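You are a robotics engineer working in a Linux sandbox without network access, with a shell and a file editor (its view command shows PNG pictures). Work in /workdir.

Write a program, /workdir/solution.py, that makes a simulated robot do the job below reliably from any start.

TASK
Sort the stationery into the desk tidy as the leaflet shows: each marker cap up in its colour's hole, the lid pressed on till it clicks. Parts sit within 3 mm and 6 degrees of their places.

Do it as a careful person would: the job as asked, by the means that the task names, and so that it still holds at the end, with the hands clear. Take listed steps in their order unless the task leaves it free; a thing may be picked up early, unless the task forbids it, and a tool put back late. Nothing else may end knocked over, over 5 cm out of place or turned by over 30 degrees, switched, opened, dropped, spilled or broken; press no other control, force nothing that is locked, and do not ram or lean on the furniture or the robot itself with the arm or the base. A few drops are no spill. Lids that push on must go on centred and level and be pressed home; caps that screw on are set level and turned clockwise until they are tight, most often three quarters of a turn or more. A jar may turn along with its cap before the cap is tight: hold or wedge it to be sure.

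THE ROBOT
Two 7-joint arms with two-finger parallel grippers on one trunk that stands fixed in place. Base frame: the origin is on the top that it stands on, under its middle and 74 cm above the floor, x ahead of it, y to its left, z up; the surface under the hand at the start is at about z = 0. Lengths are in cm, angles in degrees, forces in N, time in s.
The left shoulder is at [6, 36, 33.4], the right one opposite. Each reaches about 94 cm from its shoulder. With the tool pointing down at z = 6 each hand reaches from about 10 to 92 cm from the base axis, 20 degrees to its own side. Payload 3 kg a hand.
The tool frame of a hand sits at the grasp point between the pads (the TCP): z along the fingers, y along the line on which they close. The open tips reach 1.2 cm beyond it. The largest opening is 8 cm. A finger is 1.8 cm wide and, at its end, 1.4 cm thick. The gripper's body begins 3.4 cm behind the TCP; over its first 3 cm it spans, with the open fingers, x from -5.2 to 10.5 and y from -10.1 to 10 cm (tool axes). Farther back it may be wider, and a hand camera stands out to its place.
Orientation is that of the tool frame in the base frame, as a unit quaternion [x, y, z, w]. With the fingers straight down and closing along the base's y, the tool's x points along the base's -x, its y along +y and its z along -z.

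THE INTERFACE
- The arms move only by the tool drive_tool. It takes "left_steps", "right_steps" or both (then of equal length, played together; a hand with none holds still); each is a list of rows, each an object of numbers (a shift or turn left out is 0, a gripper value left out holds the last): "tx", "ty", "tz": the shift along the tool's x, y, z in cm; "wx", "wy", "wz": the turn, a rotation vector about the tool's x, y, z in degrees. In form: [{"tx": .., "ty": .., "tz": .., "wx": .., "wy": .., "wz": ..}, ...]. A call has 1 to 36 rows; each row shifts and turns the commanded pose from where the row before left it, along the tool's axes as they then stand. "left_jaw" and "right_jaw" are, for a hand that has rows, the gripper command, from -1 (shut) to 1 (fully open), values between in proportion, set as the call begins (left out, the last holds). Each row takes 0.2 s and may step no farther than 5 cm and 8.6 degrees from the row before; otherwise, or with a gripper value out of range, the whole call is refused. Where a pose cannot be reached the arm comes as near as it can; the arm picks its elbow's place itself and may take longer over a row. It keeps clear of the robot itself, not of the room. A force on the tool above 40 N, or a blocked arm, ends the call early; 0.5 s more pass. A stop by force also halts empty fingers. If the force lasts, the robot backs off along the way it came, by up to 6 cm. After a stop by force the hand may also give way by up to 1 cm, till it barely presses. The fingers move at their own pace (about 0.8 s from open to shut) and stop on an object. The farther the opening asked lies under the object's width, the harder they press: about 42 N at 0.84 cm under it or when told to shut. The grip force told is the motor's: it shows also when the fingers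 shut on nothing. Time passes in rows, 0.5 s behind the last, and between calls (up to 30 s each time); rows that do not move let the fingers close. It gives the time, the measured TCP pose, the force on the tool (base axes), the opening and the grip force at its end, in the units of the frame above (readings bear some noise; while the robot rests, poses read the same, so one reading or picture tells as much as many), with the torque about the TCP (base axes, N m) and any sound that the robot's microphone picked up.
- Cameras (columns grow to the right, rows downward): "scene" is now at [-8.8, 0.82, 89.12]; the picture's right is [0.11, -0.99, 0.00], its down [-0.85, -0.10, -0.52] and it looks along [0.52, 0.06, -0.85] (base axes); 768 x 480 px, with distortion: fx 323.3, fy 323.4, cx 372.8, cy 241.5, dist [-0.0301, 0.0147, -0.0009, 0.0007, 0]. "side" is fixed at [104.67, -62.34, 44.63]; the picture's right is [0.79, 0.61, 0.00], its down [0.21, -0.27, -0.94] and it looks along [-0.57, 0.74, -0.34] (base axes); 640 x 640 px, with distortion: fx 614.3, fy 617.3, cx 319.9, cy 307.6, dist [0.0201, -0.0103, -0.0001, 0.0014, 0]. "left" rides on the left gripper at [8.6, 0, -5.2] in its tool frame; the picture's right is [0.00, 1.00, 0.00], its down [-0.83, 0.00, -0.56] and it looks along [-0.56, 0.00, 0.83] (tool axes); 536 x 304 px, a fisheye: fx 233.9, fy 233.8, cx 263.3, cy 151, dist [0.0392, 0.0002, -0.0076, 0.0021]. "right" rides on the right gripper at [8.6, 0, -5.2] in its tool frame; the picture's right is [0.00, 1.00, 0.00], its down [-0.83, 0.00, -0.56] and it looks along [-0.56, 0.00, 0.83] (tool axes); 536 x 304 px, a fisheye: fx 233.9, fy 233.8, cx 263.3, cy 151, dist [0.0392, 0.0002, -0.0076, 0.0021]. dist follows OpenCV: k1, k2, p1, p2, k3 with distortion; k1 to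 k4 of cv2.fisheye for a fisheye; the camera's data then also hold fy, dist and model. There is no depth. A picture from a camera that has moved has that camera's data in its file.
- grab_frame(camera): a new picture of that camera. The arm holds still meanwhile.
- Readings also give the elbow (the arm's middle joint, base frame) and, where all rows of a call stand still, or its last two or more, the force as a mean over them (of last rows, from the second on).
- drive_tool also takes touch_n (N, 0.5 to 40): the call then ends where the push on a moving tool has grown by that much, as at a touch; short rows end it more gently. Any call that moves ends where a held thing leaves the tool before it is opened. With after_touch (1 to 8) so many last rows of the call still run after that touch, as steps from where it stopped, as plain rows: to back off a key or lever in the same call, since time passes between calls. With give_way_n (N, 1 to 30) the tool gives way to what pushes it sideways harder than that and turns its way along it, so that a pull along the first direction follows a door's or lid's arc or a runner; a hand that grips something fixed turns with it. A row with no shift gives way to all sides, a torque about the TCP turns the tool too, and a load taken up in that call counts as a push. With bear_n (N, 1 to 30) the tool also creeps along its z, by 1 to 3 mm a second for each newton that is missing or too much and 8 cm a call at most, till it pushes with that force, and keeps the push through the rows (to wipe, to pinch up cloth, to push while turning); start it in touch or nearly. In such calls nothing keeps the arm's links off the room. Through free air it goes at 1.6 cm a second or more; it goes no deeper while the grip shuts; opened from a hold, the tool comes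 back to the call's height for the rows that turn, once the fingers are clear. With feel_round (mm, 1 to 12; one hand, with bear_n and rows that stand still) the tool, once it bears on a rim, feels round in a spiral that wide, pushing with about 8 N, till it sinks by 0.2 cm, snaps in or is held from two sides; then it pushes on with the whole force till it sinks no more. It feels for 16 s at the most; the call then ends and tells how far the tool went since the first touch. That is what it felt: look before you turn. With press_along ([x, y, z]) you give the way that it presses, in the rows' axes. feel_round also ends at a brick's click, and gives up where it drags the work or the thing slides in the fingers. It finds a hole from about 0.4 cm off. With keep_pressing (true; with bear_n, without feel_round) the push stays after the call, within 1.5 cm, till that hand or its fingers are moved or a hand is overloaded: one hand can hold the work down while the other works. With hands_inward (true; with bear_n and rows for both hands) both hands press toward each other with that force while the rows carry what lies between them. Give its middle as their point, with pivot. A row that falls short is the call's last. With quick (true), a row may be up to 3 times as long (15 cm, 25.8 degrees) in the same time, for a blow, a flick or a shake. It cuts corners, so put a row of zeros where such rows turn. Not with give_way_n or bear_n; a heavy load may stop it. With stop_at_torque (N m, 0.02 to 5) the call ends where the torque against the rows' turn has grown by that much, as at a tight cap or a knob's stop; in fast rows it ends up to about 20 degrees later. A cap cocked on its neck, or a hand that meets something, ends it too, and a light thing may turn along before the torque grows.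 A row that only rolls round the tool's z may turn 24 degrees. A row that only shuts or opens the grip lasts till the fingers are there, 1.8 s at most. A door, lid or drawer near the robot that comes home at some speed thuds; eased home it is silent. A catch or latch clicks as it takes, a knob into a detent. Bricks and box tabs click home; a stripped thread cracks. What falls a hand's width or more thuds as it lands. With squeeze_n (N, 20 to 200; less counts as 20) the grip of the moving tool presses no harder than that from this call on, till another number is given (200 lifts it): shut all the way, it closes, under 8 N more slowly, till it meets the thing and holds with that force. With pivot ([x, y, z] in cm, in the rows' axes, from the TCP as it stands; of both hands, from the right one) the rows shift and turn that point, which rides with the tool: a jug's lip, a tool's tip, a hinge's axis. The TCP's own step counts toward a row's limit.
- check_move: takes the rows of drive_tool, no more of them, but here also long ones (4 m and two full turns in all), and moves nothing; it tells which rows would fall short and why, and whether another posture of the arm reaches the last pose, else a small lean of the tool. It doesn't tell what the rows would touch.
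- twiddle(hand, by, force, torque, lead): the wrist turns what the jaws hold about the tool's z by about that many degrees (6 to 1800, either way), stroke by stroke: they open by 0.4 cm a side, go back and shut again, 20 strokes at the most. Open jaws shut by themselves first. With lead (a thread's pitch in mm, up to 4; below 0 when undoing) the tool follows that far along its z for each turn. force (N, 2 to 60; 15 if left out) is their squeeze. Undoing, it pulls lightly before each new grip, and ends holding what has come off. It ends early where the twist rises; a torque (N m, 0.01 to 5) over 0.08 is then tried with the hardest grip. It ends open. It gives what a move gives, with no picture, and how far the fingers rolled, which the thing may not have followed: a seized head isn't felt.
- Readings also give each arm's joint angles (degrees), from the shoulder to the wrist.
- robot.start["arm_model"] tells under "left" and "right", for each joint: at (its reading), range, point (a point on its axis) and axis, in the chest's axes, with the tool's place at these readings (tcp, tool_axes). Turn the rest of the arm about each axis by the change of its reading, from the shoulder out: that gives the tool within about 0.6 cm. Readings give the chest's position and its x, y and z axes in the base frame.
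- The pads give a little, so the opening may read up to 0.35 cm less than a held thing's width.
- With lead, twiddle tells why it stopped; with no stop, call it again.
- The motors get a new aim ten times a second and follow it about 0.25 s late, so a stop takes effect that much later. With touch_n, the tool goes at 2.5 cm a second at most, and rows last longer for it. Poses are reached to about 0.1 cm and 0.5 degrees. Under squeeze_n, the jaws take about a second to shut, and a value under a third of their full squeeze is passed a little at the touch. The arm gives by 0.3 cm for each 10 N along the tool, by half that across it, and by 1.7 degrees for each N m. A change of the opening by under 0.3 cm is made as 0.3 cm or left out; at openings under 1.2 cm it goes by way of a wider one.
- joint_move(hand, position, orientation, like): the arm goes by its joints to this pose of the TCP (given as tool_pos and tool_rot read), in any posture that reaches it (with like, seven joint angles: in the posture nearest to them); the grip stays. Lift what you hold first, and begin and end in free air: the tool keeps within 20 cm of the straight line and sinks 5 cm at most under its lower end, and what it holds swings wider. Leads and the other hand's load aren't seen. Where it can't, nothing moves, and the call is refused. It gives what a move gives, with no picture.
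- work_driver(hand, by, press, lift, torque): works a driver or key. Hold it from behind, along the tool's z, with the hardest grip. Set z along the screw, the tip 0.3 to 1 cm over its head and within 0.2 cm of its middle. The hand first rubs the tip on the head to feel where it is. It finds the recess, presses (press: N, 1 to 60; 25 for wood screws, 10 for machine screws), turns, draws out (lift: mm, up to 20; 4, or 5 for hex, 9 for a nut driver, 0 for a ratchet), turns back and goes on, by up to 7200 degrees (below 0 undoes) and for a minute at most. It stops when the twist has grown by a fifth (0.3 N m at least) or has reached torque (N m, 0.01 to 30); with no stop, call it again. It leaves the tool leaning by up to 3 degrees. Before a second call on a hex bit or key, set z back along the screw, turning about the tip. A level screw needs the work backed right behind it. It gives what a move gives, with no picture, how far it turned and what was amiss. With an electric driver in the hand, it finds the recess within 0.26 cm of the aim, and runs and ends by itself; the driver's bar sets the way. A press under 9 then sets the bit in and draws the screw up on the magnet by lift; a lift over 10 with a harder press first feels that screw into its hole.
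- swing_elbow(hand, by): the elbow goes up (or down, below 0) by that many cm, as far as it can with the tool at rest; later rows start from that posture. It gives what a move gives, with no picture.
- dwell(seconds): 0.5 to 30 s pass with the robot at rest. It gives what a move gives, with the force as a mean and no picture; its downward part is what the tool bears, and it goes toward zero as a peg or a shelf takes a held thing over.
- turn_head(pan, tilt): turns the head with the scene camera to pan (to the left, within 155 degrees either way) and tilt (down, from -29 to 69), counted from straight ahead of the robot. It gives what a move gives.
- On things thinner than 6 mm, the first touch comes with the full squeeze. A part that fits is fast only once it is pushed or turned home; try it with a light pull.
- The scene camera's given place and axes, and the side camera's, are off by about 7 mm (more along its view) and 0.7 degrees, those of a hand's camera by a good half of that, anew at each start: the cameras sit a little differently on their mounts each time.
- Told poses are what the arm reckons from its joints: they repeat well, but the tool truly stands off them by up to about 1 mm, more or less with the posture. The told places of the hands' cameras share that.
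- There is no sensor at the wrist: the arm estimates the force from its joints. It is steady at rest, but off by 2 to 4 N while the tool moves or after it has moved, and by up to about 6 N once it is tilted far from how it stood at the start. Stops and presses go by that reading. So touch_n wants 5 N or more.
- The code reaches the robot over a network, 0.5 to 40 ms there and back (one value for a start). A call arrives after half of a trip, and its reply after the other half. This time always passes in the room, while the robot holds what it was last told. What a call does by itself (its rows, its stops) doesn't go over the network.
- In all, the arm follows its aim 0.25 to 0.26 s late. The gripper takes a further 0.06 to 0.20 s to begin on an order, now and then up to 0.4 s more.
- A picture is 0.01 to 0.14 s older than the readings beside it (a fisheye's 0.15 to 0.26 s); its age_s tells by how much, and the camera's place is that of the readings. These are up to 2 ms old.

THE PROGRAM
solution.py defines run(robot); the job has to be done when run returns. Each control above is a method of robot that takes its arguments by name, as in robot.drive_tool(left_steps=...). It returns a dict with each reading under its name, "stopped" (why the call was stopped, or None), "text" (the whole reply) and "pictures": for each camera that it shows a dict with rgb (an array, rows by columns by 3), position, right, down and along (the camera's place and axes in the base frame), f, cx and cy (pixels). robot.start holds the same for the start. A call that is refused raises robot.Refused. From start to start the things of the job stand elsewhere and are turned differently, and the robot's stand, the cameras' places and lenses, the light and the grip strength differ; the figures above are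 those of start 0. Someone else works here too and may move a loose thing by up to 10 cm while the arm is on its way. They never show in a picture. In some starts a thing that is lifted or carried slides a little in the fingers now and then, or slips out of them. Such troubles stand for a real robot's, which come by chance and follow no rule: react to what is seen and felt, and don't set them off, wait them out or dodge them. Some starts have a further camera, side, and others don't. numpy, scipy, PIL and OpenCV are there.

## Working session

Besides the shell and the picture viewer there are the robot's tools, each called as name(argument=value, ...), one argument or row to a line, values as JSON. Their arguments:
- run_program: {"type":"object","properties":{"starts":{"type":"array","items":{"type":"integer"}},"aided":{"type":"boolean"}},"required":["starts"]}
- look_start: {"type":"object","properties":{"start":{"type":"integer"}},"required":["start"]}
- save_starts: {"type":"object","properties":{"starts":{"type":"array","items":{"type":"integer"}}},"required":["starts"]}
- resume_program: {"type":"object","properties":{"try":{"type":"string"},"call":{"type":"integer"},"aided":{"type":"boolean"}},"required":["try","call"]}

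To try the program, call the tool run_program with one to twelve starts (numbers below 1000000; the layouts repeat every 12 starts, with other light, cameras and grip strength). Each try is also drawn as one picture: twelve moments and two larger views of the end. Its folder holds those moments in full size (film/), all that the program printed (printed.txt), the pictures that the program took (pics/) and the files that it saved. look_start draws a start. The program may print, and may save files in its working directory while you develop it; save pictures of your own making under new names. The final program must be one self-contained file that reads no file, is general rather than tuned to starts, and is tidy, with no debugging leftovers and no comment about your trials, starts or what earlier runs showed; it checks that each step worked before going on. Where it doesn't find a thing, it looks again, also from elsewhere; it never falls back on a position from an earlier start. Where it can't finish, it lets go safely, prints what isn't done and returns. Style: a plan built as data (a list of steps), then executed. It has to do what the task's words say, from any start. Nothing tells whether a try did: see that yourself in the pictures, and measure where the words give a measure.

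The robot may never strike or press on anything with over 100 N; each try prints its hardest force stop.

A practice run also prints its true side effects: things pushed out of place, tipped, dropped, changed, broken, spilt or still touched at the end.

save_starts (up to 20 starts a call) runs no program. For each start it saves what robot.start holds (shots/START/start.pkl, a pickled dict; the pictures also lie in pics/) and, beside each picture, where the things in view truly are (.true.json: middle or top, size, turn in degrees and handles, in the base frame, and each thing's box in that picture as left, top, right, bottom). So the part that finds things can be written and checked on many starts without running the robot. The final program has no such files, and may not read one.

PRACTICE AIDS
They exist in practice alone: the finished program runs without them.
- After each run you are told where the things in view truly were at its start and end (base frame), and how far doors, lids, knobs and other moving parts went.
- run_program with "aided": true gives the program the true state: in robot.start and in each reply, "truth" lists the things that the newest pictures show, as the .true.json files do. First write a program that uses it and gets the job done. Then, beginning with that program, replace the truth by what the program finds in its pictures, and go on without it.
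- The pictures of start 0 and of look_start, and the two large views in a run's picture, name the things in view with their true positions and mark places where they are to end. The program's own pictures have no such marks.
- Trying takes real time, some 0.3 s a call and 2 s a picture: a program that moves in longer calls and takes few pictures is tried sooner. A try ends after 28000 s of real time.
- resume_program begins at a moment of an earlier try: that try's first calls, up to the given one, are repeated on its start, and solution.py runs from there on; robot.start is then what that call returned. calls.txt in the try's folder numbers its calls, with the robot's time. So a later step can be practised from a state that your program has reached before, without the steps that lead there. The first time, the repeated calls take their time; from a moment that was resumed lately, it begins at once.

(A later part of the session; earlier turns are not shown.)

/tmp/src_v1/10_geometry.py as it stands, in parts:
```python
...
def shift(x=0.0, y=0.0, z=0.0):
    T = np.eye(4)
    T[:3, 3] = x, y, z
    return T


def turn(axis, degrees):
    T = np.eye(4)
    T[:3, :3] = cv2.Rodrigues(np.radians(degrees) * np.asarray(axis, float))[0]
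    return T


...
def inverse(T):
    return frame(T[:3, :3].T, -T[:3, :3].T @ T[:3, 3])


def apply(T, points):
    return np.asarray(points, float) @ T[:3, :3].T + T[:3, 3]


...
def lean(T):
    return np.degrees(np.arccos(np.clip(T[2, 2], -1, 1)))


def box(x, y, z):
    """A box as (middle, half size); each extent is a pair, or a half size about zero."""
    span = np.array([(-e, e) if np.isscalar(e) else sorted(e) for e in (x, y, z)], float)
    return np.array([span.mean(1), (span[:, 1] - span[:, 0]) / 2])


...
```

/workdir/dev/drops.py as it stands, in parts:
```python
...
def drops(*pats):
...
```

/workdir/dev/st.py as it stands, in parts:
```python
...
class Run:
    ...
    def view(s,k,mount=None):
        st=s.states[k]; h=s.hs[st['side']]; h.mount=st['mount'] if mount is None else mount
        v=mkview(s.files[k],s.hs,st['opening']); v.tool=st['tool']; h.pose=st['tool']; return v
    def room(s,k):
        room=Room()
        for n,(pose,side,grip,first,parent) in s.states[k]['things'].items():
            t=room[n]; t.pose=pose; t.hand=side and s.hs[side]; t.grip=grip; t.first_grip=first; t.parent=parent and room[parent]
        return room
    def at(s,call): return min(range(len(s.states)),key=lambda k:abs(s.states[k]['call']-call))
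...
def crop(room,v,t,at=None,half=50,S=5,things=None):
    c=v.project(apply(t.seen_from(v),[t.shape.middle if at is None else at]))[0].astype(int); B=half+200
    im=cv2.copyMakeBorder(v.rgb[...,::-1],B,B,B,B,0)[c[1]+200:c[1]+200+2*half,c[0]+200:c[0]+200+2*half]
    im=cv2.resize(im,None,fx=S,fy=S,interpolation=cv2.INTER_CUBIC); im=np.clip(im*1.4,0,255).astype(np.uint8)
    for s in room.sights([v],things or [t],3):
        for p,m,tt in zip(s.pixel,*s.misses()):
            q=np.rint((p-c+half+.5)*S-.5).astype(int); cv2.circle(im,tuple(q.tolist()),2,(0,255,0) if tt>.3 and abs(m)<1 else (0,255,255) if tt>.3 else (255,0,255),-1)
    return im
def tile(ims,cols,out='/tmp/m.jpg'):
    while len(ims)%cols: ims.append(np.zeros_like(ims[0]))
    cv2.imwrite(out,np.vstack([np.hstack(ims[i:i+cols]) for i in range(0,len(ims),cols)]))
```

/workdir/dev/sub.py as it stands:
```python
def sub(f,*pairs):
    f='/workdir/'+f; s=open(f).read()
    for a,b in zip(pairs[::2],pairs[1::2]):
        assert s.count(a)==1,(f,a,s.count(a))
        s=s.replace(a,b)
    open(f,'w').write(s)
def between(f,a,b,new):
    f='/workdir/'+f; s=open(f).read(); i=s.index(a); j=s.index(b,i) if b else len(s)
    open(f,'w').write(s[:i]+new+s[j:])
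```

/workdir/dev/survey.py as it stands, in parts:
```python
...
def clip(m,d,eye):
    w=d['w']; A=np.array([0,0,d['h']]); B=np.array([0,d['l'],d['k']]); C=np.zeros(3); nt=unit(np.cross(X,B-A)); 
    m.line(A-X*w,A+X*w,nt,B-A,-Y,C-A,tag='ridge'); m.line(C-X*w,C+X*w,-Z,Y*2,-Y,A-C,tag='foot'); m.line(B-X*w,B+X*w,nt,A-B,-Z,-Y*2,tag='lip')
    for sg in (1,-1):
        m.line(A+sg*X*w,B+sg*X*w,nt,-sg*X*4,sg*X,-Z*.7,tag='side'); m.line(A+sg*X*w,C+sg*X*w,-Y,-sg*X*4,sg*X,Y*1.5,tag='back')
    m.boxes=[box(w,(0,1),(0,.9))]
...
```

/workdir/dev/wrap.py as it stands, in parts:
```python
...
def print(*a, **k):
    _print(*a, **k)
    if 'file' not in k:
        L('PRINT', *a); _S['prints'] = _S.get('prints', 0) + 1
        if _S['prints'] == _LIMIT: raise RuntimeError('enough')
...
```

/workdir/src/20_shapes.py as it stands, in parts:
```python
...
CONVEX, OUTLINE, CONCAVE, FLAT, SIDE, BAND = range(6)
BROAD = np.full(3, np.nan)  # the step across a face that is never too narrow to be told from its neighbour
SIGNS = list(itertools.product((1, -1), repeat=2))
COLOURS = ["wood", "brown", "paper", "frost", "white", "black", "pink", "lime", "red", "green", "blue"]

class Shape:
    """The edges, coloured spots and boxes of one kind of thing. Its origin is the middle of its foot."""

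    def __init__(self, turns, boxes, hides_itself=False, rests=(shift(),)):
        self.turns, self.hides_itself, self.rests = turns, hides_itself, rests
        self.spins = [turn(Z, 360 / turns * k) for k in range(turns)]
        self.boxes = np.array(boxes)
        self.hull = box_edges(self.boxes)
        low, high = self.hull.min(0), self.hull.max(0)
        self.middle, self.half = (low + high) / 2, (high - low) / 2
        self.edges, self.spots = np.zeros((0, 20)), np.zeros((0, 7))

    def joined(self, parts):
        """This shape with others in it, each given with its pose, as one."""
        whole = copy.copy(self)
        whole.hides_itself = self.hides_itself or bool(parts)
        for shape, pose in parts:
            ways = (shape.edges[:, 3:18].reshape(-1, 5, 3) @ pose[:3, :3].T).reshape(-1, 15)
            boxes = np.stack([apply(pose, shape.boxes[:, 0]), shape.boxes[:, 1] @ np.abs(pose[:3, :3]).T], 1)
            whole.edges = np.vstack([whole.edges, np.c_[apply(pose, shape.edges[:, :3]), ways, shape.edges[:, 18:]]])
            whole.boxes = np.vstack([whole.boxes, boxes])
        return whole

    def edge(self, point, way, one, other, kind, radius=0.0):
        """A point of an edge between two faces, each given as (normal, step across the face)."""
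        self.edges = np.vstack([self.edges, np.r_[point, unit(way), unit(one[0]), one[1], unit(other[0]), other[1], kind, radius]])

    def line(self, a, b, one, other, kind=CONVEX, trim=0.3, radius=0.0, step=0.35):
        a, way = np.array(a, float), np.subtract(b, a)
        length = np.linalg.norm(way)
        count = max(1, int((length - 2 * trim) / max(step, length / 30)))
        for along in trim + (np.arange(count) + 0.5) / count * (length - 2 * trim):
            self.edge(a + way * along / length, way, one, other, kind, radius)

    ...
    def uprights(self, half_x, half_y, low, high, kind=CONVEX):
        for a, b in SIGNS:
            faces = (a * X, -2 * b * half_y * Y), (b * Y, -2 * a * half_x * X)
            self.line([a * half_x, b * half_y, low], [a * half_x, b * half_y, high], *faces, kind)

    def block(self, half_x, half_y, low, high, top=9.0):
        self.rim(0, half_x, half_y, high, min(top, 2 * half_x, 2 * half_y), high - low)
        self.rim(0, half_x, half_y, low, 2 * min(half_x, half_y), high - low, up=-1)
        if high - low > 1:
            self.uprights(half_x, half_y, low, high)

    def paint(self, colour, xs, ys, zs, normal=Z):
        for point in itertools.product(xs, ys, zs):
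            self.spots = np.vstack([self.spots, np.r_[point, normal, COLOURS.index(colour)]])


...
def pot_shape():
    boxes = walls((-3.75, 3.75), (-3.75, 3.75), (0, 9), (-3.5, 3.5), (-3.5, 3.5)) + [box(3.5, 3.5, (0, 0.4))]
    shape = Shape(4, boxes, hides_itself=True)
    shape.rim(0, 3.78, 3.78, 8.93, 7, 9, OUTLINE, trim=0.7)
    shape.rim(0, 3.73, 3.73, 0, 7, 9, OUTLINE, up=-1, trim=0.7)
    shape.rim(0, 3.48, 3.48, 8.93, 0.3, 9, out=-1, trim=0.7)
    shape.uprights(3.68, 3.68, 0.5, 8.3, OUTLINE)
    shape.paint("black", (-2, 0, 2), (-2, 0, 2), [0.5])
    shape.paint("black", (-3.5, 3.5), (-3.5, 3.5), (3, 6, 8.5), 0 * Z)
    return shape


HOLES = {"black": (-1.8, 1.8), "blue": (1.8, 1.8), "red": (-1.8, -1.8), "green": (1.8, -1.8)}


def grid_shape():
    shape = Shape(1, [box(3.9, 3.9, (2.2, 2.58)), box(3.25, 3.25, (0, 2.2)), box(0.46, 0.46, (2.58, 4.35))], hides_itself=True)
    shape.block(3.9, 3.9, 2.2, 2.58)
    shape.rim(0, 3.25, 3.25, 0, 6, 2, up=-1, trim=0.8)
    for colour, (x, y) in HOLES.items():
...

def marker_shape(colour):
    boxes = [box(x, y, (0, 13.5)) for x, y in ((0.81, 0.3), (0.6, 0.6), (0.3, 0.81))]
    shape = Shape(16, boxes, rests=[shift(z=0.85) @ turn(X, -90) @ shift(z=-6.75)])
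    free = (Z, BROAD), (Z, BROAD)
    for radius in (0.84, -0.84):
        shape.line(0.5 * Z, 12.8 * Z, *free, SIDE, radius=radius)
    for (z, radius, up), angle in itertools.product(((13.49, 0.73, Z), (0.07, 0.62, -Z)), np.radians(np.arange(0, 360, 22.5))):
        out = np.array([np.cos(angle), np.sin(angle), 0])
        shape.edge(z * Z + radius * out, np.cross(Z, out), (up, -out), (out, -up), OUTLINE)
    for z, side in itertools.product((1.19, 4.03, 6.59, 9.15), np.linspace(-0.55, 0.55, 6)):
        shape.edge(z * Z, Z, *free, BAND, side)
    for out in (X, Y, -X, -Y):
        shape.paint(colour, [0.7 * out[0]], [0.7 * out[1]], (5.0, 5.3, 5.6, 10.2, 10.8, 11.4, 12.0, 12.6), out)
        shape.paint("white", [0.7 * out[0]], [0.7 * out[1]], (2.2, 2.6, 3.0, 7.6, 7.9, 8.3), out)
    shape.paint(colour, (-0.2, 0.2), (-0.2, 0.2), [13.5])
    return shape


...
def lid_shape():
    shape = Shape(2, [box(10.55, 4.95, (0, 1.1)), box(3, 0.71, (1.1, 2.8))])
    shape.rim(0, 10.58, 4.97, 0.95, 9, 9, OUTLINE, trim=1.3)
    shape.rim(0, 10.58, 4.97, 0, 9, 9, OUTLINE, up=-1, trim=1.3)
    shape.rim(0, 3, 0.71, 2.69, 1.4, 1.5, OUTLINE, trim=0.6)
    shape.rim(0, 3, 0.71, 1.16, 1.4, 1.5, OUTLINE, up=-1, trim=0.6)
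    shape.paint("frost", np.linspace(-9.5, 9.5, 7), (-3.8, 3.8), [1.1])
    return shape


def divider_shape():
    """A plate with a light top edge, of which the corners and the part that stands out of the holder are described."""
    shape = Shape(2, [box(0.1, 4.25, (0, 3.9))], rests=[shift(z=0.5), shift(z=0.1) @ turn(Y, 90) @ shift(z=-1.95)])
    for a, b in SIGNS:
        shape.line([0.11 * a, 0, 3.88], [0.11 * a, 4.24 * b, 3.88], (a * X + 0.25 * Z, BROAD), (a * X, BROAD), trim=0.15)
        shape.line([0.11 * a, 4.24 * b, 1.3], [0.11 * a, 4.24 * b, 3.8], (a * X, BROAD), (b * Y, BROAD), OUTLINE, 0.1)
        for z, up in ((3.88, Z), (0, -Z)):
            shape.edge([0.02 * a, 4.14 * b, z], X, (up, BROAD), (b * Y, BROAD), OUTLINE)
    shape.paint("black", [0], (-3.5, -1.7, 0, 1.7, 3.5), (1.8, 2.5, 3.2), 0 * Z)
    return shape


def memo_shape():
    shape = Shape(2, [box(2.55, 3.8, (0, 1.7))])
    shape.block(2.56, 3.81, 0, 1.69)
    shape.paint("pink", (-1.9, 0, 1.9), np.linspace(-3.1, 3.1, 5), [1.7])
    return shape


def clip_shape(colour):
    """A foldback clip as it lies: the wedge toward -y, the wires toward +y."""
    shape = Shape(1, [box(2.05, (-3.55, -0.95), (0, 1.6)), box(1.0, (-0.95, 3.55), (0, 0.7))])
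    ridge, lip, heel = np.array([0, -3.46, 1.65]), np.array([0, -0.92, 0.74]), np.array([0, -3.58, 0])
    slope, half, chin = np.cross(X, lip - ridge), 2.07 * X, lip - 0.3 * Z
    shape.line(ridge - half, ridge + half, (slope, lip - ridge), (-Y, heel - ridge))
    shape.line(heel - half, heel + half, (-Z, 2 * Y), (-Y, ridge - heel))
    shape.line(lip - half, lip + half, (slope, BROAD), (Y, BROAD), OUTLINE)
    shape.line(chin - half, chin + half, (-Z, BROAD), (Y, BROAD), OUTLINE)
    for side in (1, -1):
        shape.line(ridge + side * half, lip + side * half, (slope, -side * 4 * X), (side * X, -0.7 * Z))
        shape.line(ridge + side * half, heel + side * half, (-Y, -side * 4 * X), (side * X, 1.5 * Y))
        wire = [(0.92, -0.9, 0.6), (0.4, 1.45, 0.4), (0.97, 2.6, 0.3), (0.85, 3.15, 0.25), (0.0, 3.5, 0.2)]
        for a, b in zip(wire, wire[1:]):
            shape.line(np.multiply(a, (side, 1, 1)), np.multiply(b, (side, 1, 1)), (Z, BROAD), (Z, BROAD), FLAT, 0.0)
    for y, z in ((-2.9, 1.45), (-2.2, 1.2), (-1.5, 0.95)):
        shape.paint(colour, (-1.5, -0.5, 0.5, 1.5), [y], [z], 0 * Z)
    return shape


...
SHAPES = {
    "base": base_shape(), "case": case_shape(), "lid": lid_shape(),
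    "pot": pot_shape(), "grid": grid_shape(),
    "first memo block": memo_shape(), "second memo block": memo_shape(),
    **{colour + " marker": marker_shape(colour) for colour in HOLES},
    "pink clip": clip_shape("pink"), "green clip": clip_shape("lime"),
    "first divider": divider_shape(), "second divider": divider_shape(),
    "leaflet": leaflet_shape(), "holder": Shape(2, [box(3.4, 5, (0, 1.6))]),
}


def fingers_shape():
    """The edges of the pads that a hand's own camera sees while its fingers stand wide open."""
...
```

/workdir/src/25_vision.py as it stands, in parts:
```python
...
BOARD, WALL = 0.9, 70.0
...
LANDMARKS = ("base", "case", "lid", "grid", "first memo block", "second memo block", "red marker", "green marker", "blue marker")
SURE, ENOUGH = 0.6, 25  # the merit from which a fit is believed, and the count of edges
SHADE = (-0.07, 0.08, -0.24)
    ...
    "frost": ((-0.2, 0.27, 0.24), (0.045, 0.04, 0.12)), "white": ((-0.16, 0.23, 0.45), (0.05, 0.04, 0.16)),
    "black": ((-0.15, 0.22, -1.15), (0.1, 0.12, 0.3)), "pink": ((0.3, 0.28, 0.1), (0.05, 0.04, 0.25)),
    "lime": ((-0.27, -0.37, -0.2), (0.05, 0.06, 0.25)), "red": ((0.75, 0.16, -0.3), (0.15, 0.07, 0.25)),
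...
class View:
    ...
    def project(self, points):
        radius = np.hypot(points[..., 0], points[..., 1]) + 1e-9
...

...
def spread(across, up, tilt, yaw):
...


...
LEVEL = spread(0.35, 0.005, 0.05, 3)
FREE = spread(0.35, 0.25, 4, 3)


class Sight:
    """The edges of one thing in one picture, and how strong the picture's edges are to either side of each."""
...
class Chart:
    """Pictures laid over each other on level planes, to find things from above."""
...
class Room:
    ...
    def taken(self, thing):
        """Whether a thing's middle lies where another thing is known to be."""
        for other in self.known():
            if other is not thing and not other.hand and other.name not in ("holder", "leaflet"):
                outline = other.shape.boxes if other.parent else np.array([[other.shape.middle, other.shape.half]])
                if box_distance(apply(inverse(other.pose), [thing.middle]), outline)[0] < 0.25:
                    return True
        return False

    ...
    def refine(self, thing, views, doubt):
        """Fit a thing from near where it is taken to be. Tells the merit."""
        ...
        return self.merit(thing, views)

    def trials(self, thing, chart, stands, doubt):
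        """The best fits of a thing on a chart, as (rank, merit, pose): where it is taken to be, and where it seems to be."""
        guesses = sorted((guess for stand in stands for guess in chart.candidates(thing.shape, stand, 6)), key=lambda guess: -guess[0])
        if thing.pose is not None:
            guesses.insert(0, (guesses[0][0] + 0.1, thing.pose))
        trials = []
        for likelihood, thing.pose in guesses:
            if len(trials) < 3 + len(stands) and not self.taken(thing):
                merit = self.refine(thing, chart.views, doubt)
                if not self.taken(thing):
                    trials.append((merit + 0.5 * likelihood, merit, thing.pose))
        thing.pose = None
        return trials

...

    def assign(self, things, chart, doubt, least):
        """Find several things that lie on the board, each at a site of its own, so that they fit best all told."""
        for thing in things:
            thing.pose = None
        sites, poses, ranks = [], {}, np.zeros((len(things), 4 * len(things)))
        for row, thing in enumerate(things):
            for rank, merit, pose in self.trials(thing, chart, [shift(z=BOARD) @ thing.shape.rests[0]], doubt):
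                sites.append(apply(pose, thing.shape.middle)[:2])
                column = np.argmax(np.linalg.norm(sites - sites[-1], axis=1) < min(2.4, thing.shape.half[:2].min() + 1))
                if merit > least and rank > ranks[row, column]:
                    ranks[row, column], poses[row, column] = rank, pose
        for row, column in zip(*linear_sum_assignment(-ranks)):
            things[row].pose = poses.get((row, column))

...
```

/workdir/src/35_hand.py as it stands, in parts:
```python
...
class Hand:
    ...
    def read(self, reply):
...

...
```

```bash
cd /workdir && cat > /tmp/a.py <<'E'
exec(open('/workdir/dev/st.py').read())
r=Run('020_start154'); ims=[]
for c in (955,960,986,994):
    k=r.at(c); v=r.view(k); ims.append(np.clip(v.rgb[...,::-1]*1.3,0,255).astype(np.uint8))
tile(ims,2)
E
python3 /tmp/a.py; sed -n '960,972p;994,1002p' runs/020_start154/calls.txt | cut -c1-300; awk '$1>=1010 && $1<=1070' runs/020_start154/log.txt | grep -v travel | cut -c1-200
```

```text
960 1594.1 s grab_frame
961 1595.7 s drive_tool
962 1596.8 s drive_tool
963 1597.9 s drive_tool
964 1599.0 s drive_tool
965 1600.1 s drive_tool
966 1601.2 s drive_tool
967 1603.9 s drive_tool
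968 1606.4 s drive_tool
969 1607.5 s drive_tool
970 1609.2 s drive_tool
971 1610.3 s drive_tool
972 1612.6 s drive_tool
994 1662.8 s grab_frame
995 1664.3 s drive_tool
996 1665.5 s drive_tool
997 1668.2 s drive_tool
998 1670.5 s drive_tool
999 1671.6 s drive_tool
1000 1672.8 s drive_tool
1001 1673.9 s drive_tool
1002 1676.2 s drive_tool
1018 1705.5   search first memo block True [60.41 17.94  0.83] y83.0 l6.5 [(1.6, 0.94), (1.58, 0.94), (1.54, 0.93), (0.89, 0.49), (0.9, 0.51), (0.83, 0.47)] TRUE d[ 0.01 -0.17 -0.12] dy0.0 tilt0
1018 1705.5  FAILED first memo block
1018 1705.5 ===== second memo block
1018 1705.5  choose second memo block left 5 [  7.  41.   0. 108.  -1.  32.  -6.]
1023 1717.9   search second memo block True [66.53 28.08  0.89] y75.8 l0.0 [(1.63, 0.95), (1.54, 0.95), (0.82, 0.46)] TRUE d[ 0.03 -0.02 -0.06] dy-0.2 tilt0
1023 1717.9  approach [66.53 28.08  0.89] y75.8 l0.0 [0. 0. 0. 0. 0. 0.] TRUE d[ 0.03 -0.02 -0.06] dy-0.2 tilt0
1030 1728.8    jaws 0 5.04 [68.32 27.63  2.97]
1033 1732.8  DROP second memo block 0 5 [68.16 27.64 15.  ]
1035 1737.2    jaws 0 0.0 [62.27 22.84 15.42]
1035 1737.2 PRINT second memo block: dropped on purpose
1037 1740.6    jaws 6 6.02 [62.27 22.84 15.42]
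1050 1757.8   search second memo block True [64.65 26.54  0.8 ] y77.0 l4.3 [(1.56, 0.91), (1.55, 0.91), (1.52, 0.91), (0.96, 0.58), (0.94, 0.56), (0.86, 0.5)] TRUE d[ 0.11 -0.   -0.16] dy0.0 tilt0
1050 1757.8  choose second memo block left 3 [  9.  35.   1. 120.  -1.  26.  -3.]
1055 1771.3   search second memo block True [64.57 26.42  0.9 ] y76.8 l0.0 [(1.56, 0.89), (1.5, 0.88), (0.87, 0.43), (0.88, 0.49)] TRUE d[ 0.07 -0.08 -0.05] dy-0.2 tilt0
1055 1771.3  approach [64.57 26.42  0.9 ] y76.8 l0.0 [0. 0. 0. 0. 0. 0.] TRUE d[ 0.07 -0.08 -0.05] dy-0.2 tilt0
1060 1780.0    jaws 0 5.04 [62.79 26.87  2.94]
1066 1787.6   line_up grip [-0.11  0.01 -0.03  0.1  -0.23 -0.08] [ 0.89  0.98 61.  ] TRUE d[ 0.08 -0.01  0.05] dy-0.3 tilt0 | parent [ 0.98  0.97 48.  ] TRUE d[ 0.02 -0.13 -0.04] dy-0.6 tilt0 drift [-
1069 1790.5   line_up grip [-0.1   0.03 -0.02  0.07 -0.26 -0.07] [ 0.94  0.98 61.  ] TRUE d[ 0.07 -0.05  0.06] dy-0.4 tilt0 | parent [ 1.    0.98 39.  ] TRUE d[ 0.02 -0.13 -0.04] dy-0.6 tilt0 drift [ 
```

View /tmp/m.jpg

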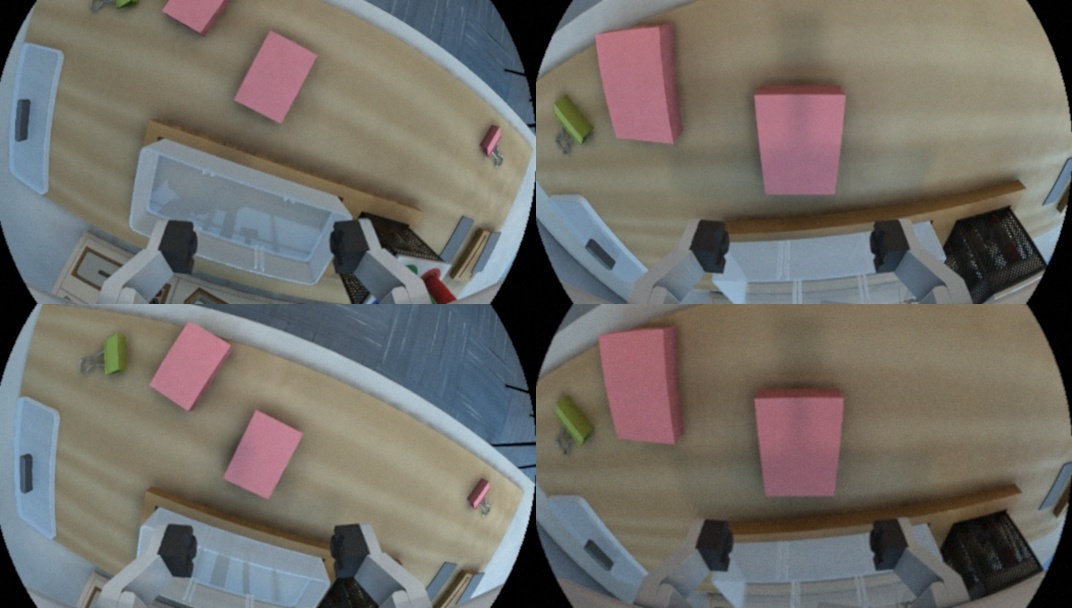

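```bash
cd /workdir && cat > /tmp/a.py <<'E'
__name__='x'
exec(open('/workdir/dev/drops.py').read())
for n,d in enumerate(drops('019','020')):
    t=d['truth']; print(n,d['run'],d['call'],d['name'],d['near'].round(0),len(d['ks']),t and (t['centre'],t['yaw'],t['tilt']))
print(t)
E
python3 /tmp/a.py; python3 dev/drops.py 019 020 >/dev/null; cat dev/lib.py
```

```text
0 019_start154 364 pot [ 35. -12.  16.] 3 ([35.8, -14.2, 5.4], 151.0, 0)
1 019_start157 80 pot [50. -2. 16.] 3 ([46.7, 12.1, 5.7], 14.0, 90)
2 019_start160 80 pot [48. -5. 16.] 3 ([45.0, -3.6, 7.2], -175.0, 0)
3 019_start160 160 grid [50. -4. 20.] 3 ([57.2, -10.7, 3.0], -20.0, 153)
4 019_start161 80 pot [50. -2. 16.] 3 ([46.3, 8.2, 6.3], -90.0, 98)
5 020_start154 179 green marker [58.  6. 28.] 3 ([62.7, 6.1, 1.8], 90.0, 90)
6 020_start154 275 blue marker [57. 11. 28.] 3 ([60.2, 11.5, 1.8], 101.0, 90)
7 020_start154 359 red marker [58. -7. 28.] 3 ([62.3, -7.1, 1.8], 94.0, 90)
8 020_start154 443 black marker [ 46. -11.  28.] 3 ([8.5, -23.5, 0.8], 20.0, 90)
9 020_start154 646 case [47. 36. 11.] 3 ([45.5, 32.3, 4.4], 163.0, 10)
10 020_start154 750 first divider [ 48. -26.  23.] 3 ([49.3, -26.7, 2.6], -136.0, 90)
11 020_start154 848 second divider [ 49. -20.  23.] 3 ([49.3, -26.8, 2.6], -105.0, 90)
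12 020_start154 938 first memo block [62. 18. 14.] 3 ([60.4, 18.2, 1.8], 83.0, 0)
13 020_start154 1033 second memo block [68. 28. 15.] 3 ([64.5, 26.5, 1.8], 77.0, 0)
14 020_start154 1161 pink clip [ 63. -12.  20.] 3 ([62.2, -12.4, 1.4], 140.0, 5)
15 020_start154 1285 green clip [66. 37. 14.] 3 ([64.2, 40.7, 1.4], 23.0, 5)
16 020_start154 1400 lid [44. 45. 14.] 3 ([45.8, 43.4, 2.3], 173.0, 0)
17 020_start157 167 green marker [58.  6. 27.] 3 ([58.3, 4.5, 2.7], 108.0, 82)
18 020_start157 233 blue marker [52. 11. 27.] 3 ([61.0, 5.7, 1.8], -64.0, 90)
19 020_start157 420 red marker [58. -7. 28.] 3 ([62.8, -7.3, 1.8], 92.0, 90)
20 020_start157 505 black marker [ 47. -10.  29.] 3 ([35.2, -17.6, 1.8], -157.0, 90)
21 020_start157 571 case [46. 23. 11.] 3 ([41.7, 21.4, 5.0], 112.0, 0)
22 020_start157 677 first divider [49.  6. 21.] 3 ([49.0, 6.0, 4.6], -88.0, 21)
23 020_start157 861 second divider [ 51. -15.  24.] 3 ([49.0, 6.0, 4.6], -88.0, 21)
24 020_start157 951 first memo block [49. 17. 14.] 3 ([47.5, 17.3, 5.2], 90.0, 36)
25 020_start157 1138 second memo block [52. 20. 15.] 3 ([46.6, 17.1, 3.2], 90.0, 0)
26 020_start157 1221 pink clip [ 65. -16.  19.] 3 ([64.5, -15.3, 1.4], 154.0, 5)
27 020_start157 1333 green clip [53. 26. 14.] 3 ([46.7, 25.0, 2.8], 84.0, 5)
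28 020_start157 1391 lid [55. 27. 14.] 3 ([55.9, 24.5, 4.9], 106.0, 35)
29 020_start160 175 green marker [58.  6. 26.] 3 ([58.1, 6.1, 2.7], 114.0, 81)
30 020_start160 261 red marker [58. -6. 26.] 3 ([60.4, -6.2, 1.8], 73.0, 90)
31 020_start160 323 black marker [50. -8. 29.] 3 ([60.9, -3.8, 1.8], 20.0, 90)
32 020_start160 400 case [47. 30. 11.] 3 ([43.9, 26.3, 5.0], 136.0, 0)
33 020_start160 499 first divider [51. -2. 18.] 3 ([55.9, -0.9, 1.0], -167.0, 90)
34 020_start160 596 second divider [ 48. -27.  18.] 3 ([48.0, -24.5, 2.6], -3.0, 90)
35 020_start160 734 first memo block [53. 17. 14.] 3 ([59.6, 16.9, 1.8], -90.0, 180)
36 020_start160 815 second memo block [57. 22. 15.] 3 ([56.9, 22.4, 1.8], 177.0, 0)
37 020_start160 891 pink clip [ 64. -12.  17.] 3 ([64.4, -12.1, 1.4], 163.0, 5)
38 020_start160 982 green clip [52. 26. 14.] 3 ([57.8, 24.7, 1.4], 80.0, 175)
39 020_start160 1044 lid [50. 43. 14.] 3 ([51.2, 41.8, 2.3], 154.0, 0)
40 020_start161 175 green marker [58.  6. 28.] 3 ([58.3, 1.8, 2.7], -79.0, 82)
41 020_start161 243 blue marker [48. 11. 27.] 3 ([45.2, 12.4, 3.2], -33.0, 86)
42 020_start161 306 red marker [58. -7. 28.] 3 ([63.0, -7.1, 1.8], 89.0, 90)
43 020_start161 386 black marker [49. -8. 29.] 3 ([49.8, -20.2, 1.8], -90.0, 90)
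44 020_start161 503 case [46. 23. 11.] 3 ([36.0, 21.0, 4.0], 108.0, 14)
{'name': 'frosted case', 'centre': [36.0, 21.0, 4.0], 'size': [20.4, 9.2, 4.6], 'yaw': 108.0, 'tilt': 14, 'foot_top_z': [-0.1, 8.0]}
import glob, os
def load_src(g, upto='99'):
    for f in sorted(glob.glob('/workdir/src/*.py')):
        if os.path.basename(f)[:2] <= upto: exec(compile(open(f).read(), f, 'exec'), g)
```

View /tmp/m.jpg

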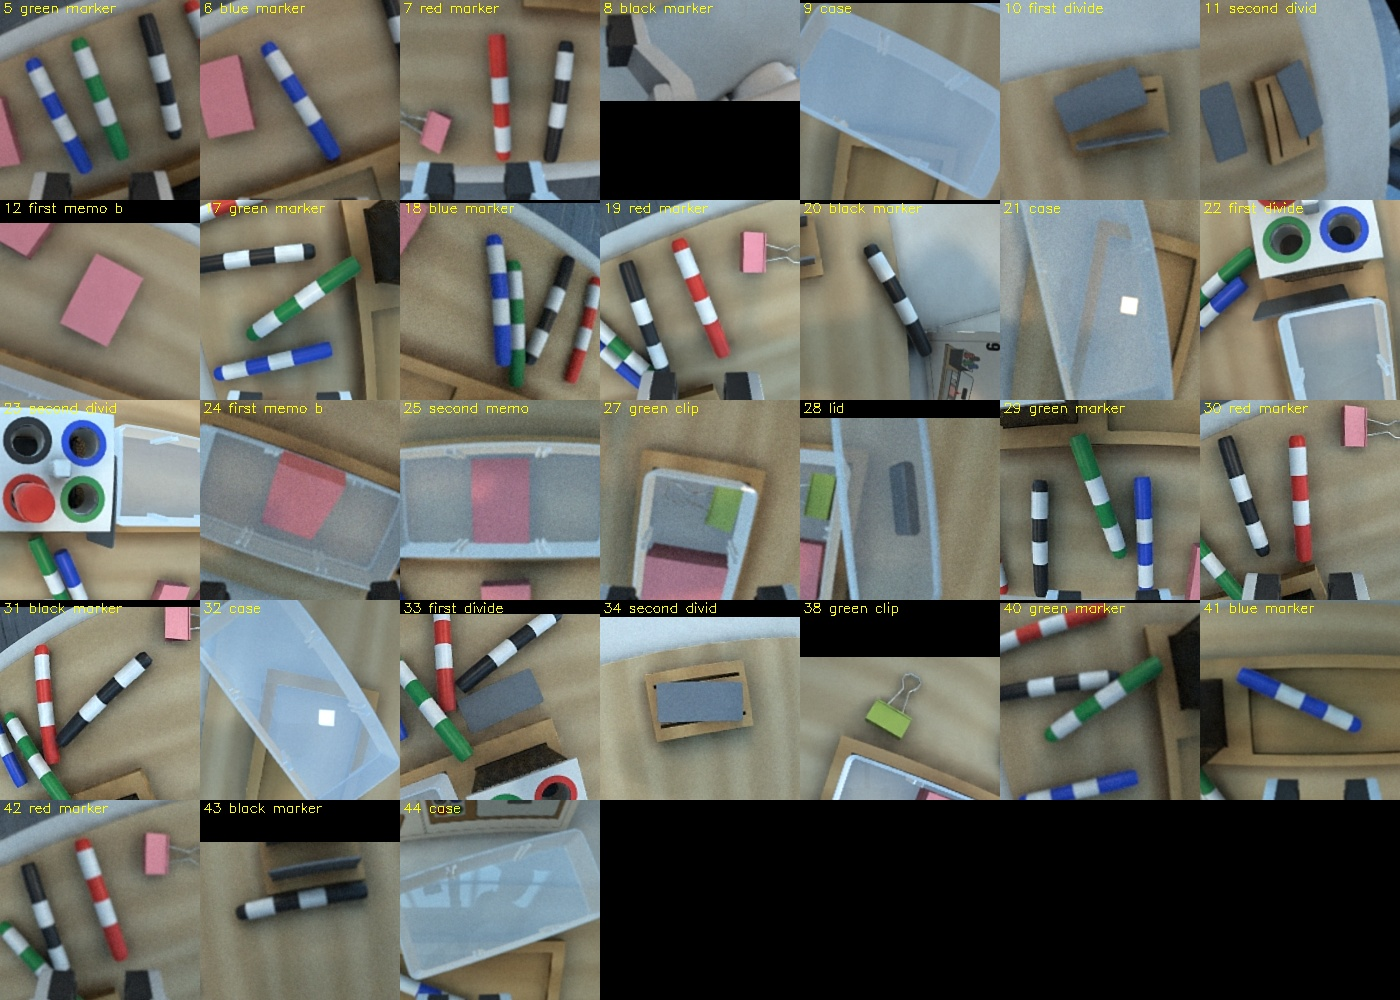

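```bash
cd /workdir && cp -r src /tmp/src_before_recovery && cat > /tmp/a.py <<'E'
__name__='x'
exec(open('/workdir/dev/drops.py').read())
D=drops('019','020'); ims=[]
for n in (1,3,4):
    d=D[n]; t=d['truth']
    for k in d['ks']:
        v=d['r'].view(k); c=np.clip(v.project(apply(inverse(v.camera),[t['centre']]))[0],(0,0),(535,303)).astype(int)
        im=cv2.copyMakeBorder(v.rgb[...,::-1],75,75,75,75,0)[c[1]:c[1]+150,c[0]:c[0]+150]; ims.append(cv2.resize(np.clip(im*1.4,0,255).astype(np.uint8),None,fx=2,fy=2,interpolation=cv2.INTER_CUBIC))
tile(ims,3)
E
python3 /tmp/a.py
```

```text
(no output)
```

View /tmp/m.jpg

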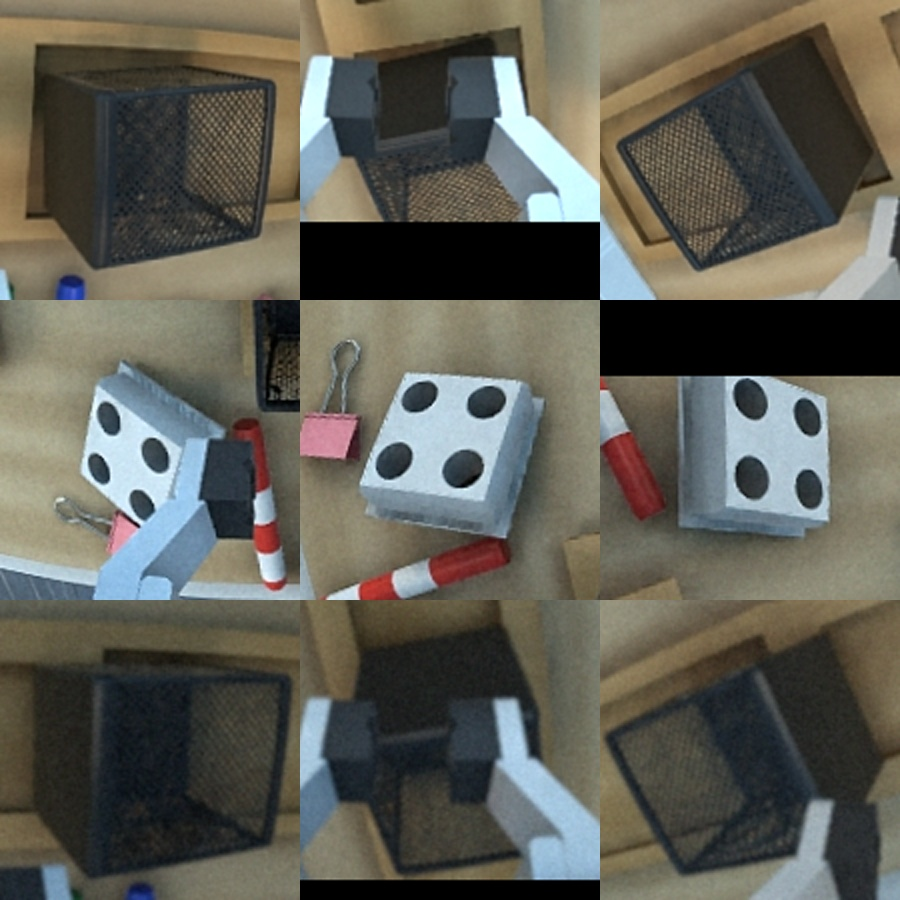

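```bash
cd /workdir && cat > /tmp/e.py <<'E'
exec(open('dev/sub.py').read())
sub('src/20_shapes.py',
'"frost", "white", "black",','"frost", "white", "slate", "black",',
'''    def __init__(self, turns, boxes, hides_itself=False, rests=(shift(),)):
        self.turns, self.hides_itself, self.rests = turns, hides_itself, rests
''','''    def __init__(self, turns, boxes, hides_itself=False, rests=(shift(),), reversible=False):
        self.turns, self.hides_itself, self.rests, self.reversible = turns, hides_itself, rests, reversible
''',
'''    def joined(self, parts):''','''    def attitudes(self):
        """All ways in which it may lie after a fall, each with its lowest point on the floor."""
        rings, poses = 10 if self.half.max() > 6 else 6, []
        for tilt in np.linspace(0, 180, rings + 1)[:1 + rings // (1 + self.reversible)]:
            count = max(1, 4 * round(rings * np.sin(np.radians(tilt)) / 2) // self.turns)
            poses += [turn(X, tilt) @ turn(Z, spin) @ shift(*-self.middle) for spin in np.arange(count) * 360 / self.turns / count]
        return [shift(z=-apply(pose, self.hull)[:, 2].min()) @ pose for pose in poses]

    def joined(self, parts):''',
'''    shape.paint("black", (-3.5, 3.5), (-3.5, 3.5), (3, 6, 8.5), 0 * Z)
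    return shape
''','''    shape.paint("black", (-3.5, 3.5), (-3.5, 3.5), (3, 6, 8.5), 0 * Z)
    return shape


def fallen_pot_shape():
    """The pot as a frame that is seen through, with a solid bottom."""
    shape = Shape(4, pot_shape().boxes)
    shape.block(3.75, 3.75, 0, 8.95)
    shape.paint("black", (-2.6, 0, 2.6), (-2.6, 0, 2.6), [0.2], 0 * Z)
    return shape
''',
'''def marker_shape(colour):''','''def fallen_grid_shape():
    """The grid with its underside."""
    shape = grid_shape()
    shape.uprights(3.25, 3.25, 0, 2.2)
    for (x, y), angle in itertools.product(HOLES.values(), np.radians(np.arange(0, 360, 30))):
        out = np.array([np.cos(angle), np.sin(angle), 0])
        shape.edge([x, y, 0] + 1.02 * out, np.cross(Z, out), (-Z, -out), (-Z, 0.5 * out), FLAT)
    shape.paint("white", (-2.6, 0, 2.6), [0], [0], -Z)
    shape.paint("black", (-1.8, 1.8), (-1.8, 1.8), [0], -Z)
    return shape


def marker_shape(colour):''',
'(-3.8, 3.8), [1.1])','(-3.8, 3.8), [1.1], 0 * Z)',
'rests=[shift(z=0.5), shift(z=0.1) @ turn(Y, 90) @ shift(z=-1.95)])','rests=[shift(z=0.5)])',
'''def memo_shape():
    shape = Shape(2, [box(2.55, 3.8, (0, 1.7))])
''','''def fallen_divider_shape():
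    shape = Shape(2, divider_shape().boxes, rests=[shift(z=0.1) @ turn(Y, 90) @ shift(z=-1.95)], reversible=True)
    corners = [(0, -4.25, 0), (0, 4.25, 0), (0, 4.25, 3.9), (0, -4.25, 3.9)]
    for (a, b), face in itertools.product(zip(corners, corners[1:] + corners[:1]), (X, -X)):
        shape.line(a, b, (face, BROAD), (face, BROAD), FLAT)
    shape.paint("slate", [0], (-3.5, -1.7, 0, 1.7, 3.5), (0.7, 2.0, 3.2), 0 * Z)
    return shape


def memo_shape():
    shape = Shape(2, [box(2.55, 3.8, (0, 1.7))], reversible=True)
''',
'''np.linspace(-3.1, 3.1, 5), [1.7])
''','''np.linspace(-3.1, 3.1, 5), [1.7])
    shape.paint("pink", (-1.5, 1.5), (-2.5, 2.5), [0.85], 0 * Z)
''',
'box(1.0, (-0.95, 3.55), (0, 0.7))])','box(1.0, (-0.95, 3.55), (0, 0.7))], reversible=True)',
'''"holder": Shape(2, [box(3.4, 5, (0, 1.6))]),
}
''','''"holder": Shape(2, [box(3.4, 5, (0, 1.6))]),
}
FALLEN = {**SHAPES, "pot": fallen_pot_shape(), "grid": fallen_grid_shape(),
          "first divider": fallen_divider_shape(), "second divider": fallen_divider_shape()}
''')
sub('src/25_vision.py',
'''    "black": ((-0.15''','''    "slate": ((-0.2, 0.28, -0.35), (0.05, 0.05, 0.25)),
    "black": ((-0.15''',
'''FREE = spread(0.35, 0.25, 4, 3)
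''','''FREE = spread(0.35, 0.25, 4, 3)
TUMBLED = spread(0.45, 0.5, 8, 5)
FLOORS = 0.0, BOARD, 1.9, 2.7
''',
'''if other.parent else np.array''','''if other.parent or other.name == "base" else np.array''',
'''if len(trials) < 3 + len(stands) and not self.taken(thing):
                merit = self.refine(thing, chart.views, doubt)
''','''if len(trials) < min(3 + len(stands), 24) and not self.taken(thing):
                merit = self.refine(thing, chart.views, doubt)
                if doubt is TUMBLED:
                    merit = self.refine(thing, chart.views, FREE)
''',
'''    def assign(self''','''    def hunt(self, thing, chart, floors):
        """Find a thing on a chart: level on one of some floors or, failing that, however it may have fallen."""
        usual, fallen, trials = SHAPES[thing.name], FALLEN[thing.name], []
        for thing.shape, rests, heights, doubt in ((usual, usual.rests, floors, FREE), (fallen, fallen.rests, floors, FREE),
                                                   (fallen, fallen.attitudes(), (BOARD, 2.3), TUMBLED)):
            if max((trial[1] for trial in trials), default=0) < PLAIN:
                stands = [shift(z=z) @ rest for rest in rests for z in heights]
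                trials += [(*trial, thing.shape) for trial in self.trials(thing, chart, stands, doubt)]
        self.last_trials = trials
        _, merit, pose, thing.shape = max(trials, key=lambda trial: trial[0], default=(0, 0, None, usual))
        thing.pose = pose if merit > SURE else None
        return merit > SURE

    def assign(self''',
'''SURE, ENOUGH = 0.6, 25  # the merit from which a fit is believed, and the count of edges''',
'''SURE, PLAIN, ENOUGH = 0.6, 0.88, 25  # the merits from which a fit is believed and is beyond doubt, and the count of edges''')
E
python3 /tmp/e.py; cat > dev/t30.py <<'E'
__name__='x'
exec(open('/workdir/dev/drops.py').read())
pats=sys.argv[1].split(','); D=drops(*pats); which=[int(a) for a in sys.argv[2:]] or range(len(D)); ims=[]
if os.environ.get('PLAIN'): PLAIN=float(os.environ['PLAIN'])
for n in which:
    d=D[n]; tr=d['truth']; room=d['r'].room(d['ks'][0]); t=room[d['name']]; t.pose=t.hand=None
    vs=[d['r'].view(k) for k in d['ks'][:3]]; t0=time.time(); near=d['near']
    ok=room.hunt(t,Chart(vs,near[:2]-18,near[:2]+18),FLOORS)
    T=sorted(room.last_trials,key=lambda x:-x[0]); out=[]
    for x in T:
        m=apply(x[2],x[3].middle)
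        if all(np.linalg.norm(m-o[0])>.5 or abs(lean(x[2])-o[1])>8 for o in out): out.append((m,lean(x[2]),x[0],x[1]))
    print(n,d['name'],ok,'%.0fs'%(time.time()-t0),tr and 'tilt%d'%tr['tilt'],' | '.join('%.1f l%.0f r%.2f m%.2f'%(np.linalg.norm(o[0]-tr['centre']) if tr else -1,*o[1:]) for o in out[:3]),flush=True)
    if ok: ims+=[crop(room,v,t,half=75,S=2) for v in vs]
    if ok: pickle.dump((t.pose,t.shape is not SHAPES[t.name]),open('/tmp/drop_%s_%d.pkl'%(d['run'],d['call']),'wb'))
if ims: tile(ims,6)
E
(python3 dev/t30.py 019,020 $(seq 0 21) > /tmp/o1 2>&1 &) ; python3 dev/t30.py 019,020 $(seq 22 44) > /tmp/o2 2>&1; sleep 20; cat /tmp/o1 /tmp/o2
```

```text
0 pot True 13s tilt0 0.1 l0 r1.49 m0.86 | 0.1 l180 r1.48 m0.85 | 1.0 l91 r1.20 m0.71
Traceback (most recent call last):
  File "/workdir/dev/t30.py", line 8, in <module>
    ok=room.hunt(t,Chart(vs,near[:2]-18,near[:2]+18),FLOORS)
  File "/workdir/src/25_vision.py", line 420, in hunt
    trials += [(*trial, thing.shape) for trial in self.trials(thing, chart, stands, doubt)]
                                                  ~~~~~~~~~~~^^^^^^^^^^^^^^^^^^^^^^^^^^^^^
  File "/workdir/src/25_vision.py", line 393, in trials
    guesses = sorted((guess for stand in stands for guess in chart.candidates(thing.shape, stand, 6)), key=lambda guess: -guess[0])
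  File "/workdir/src/25_vision.py", line 393, in <genexpr>
    guesses = sorted((guess for stand in stands for guess in chart.candidates(thing.shape, stand, 6)), key=lambda guess: -guess[0])
                                                             ~~~~~~~~~~~~~~~~^^^^^^^^^^^^^^^^^^^^^^^
  File "/workdir/src/25_vision.py", line 241, in candidates
    usable = usable[np.linspace(0, len(usable) - 1, 50).astype(int)]
             ~~~~~~^^^^^^^^^^^^^^^^^^^^^^^^^^^^^^^^^^^^^^^^^^^^^^^^^
IndexError: index 0 is out of bounds for axis 0 with size 0
```

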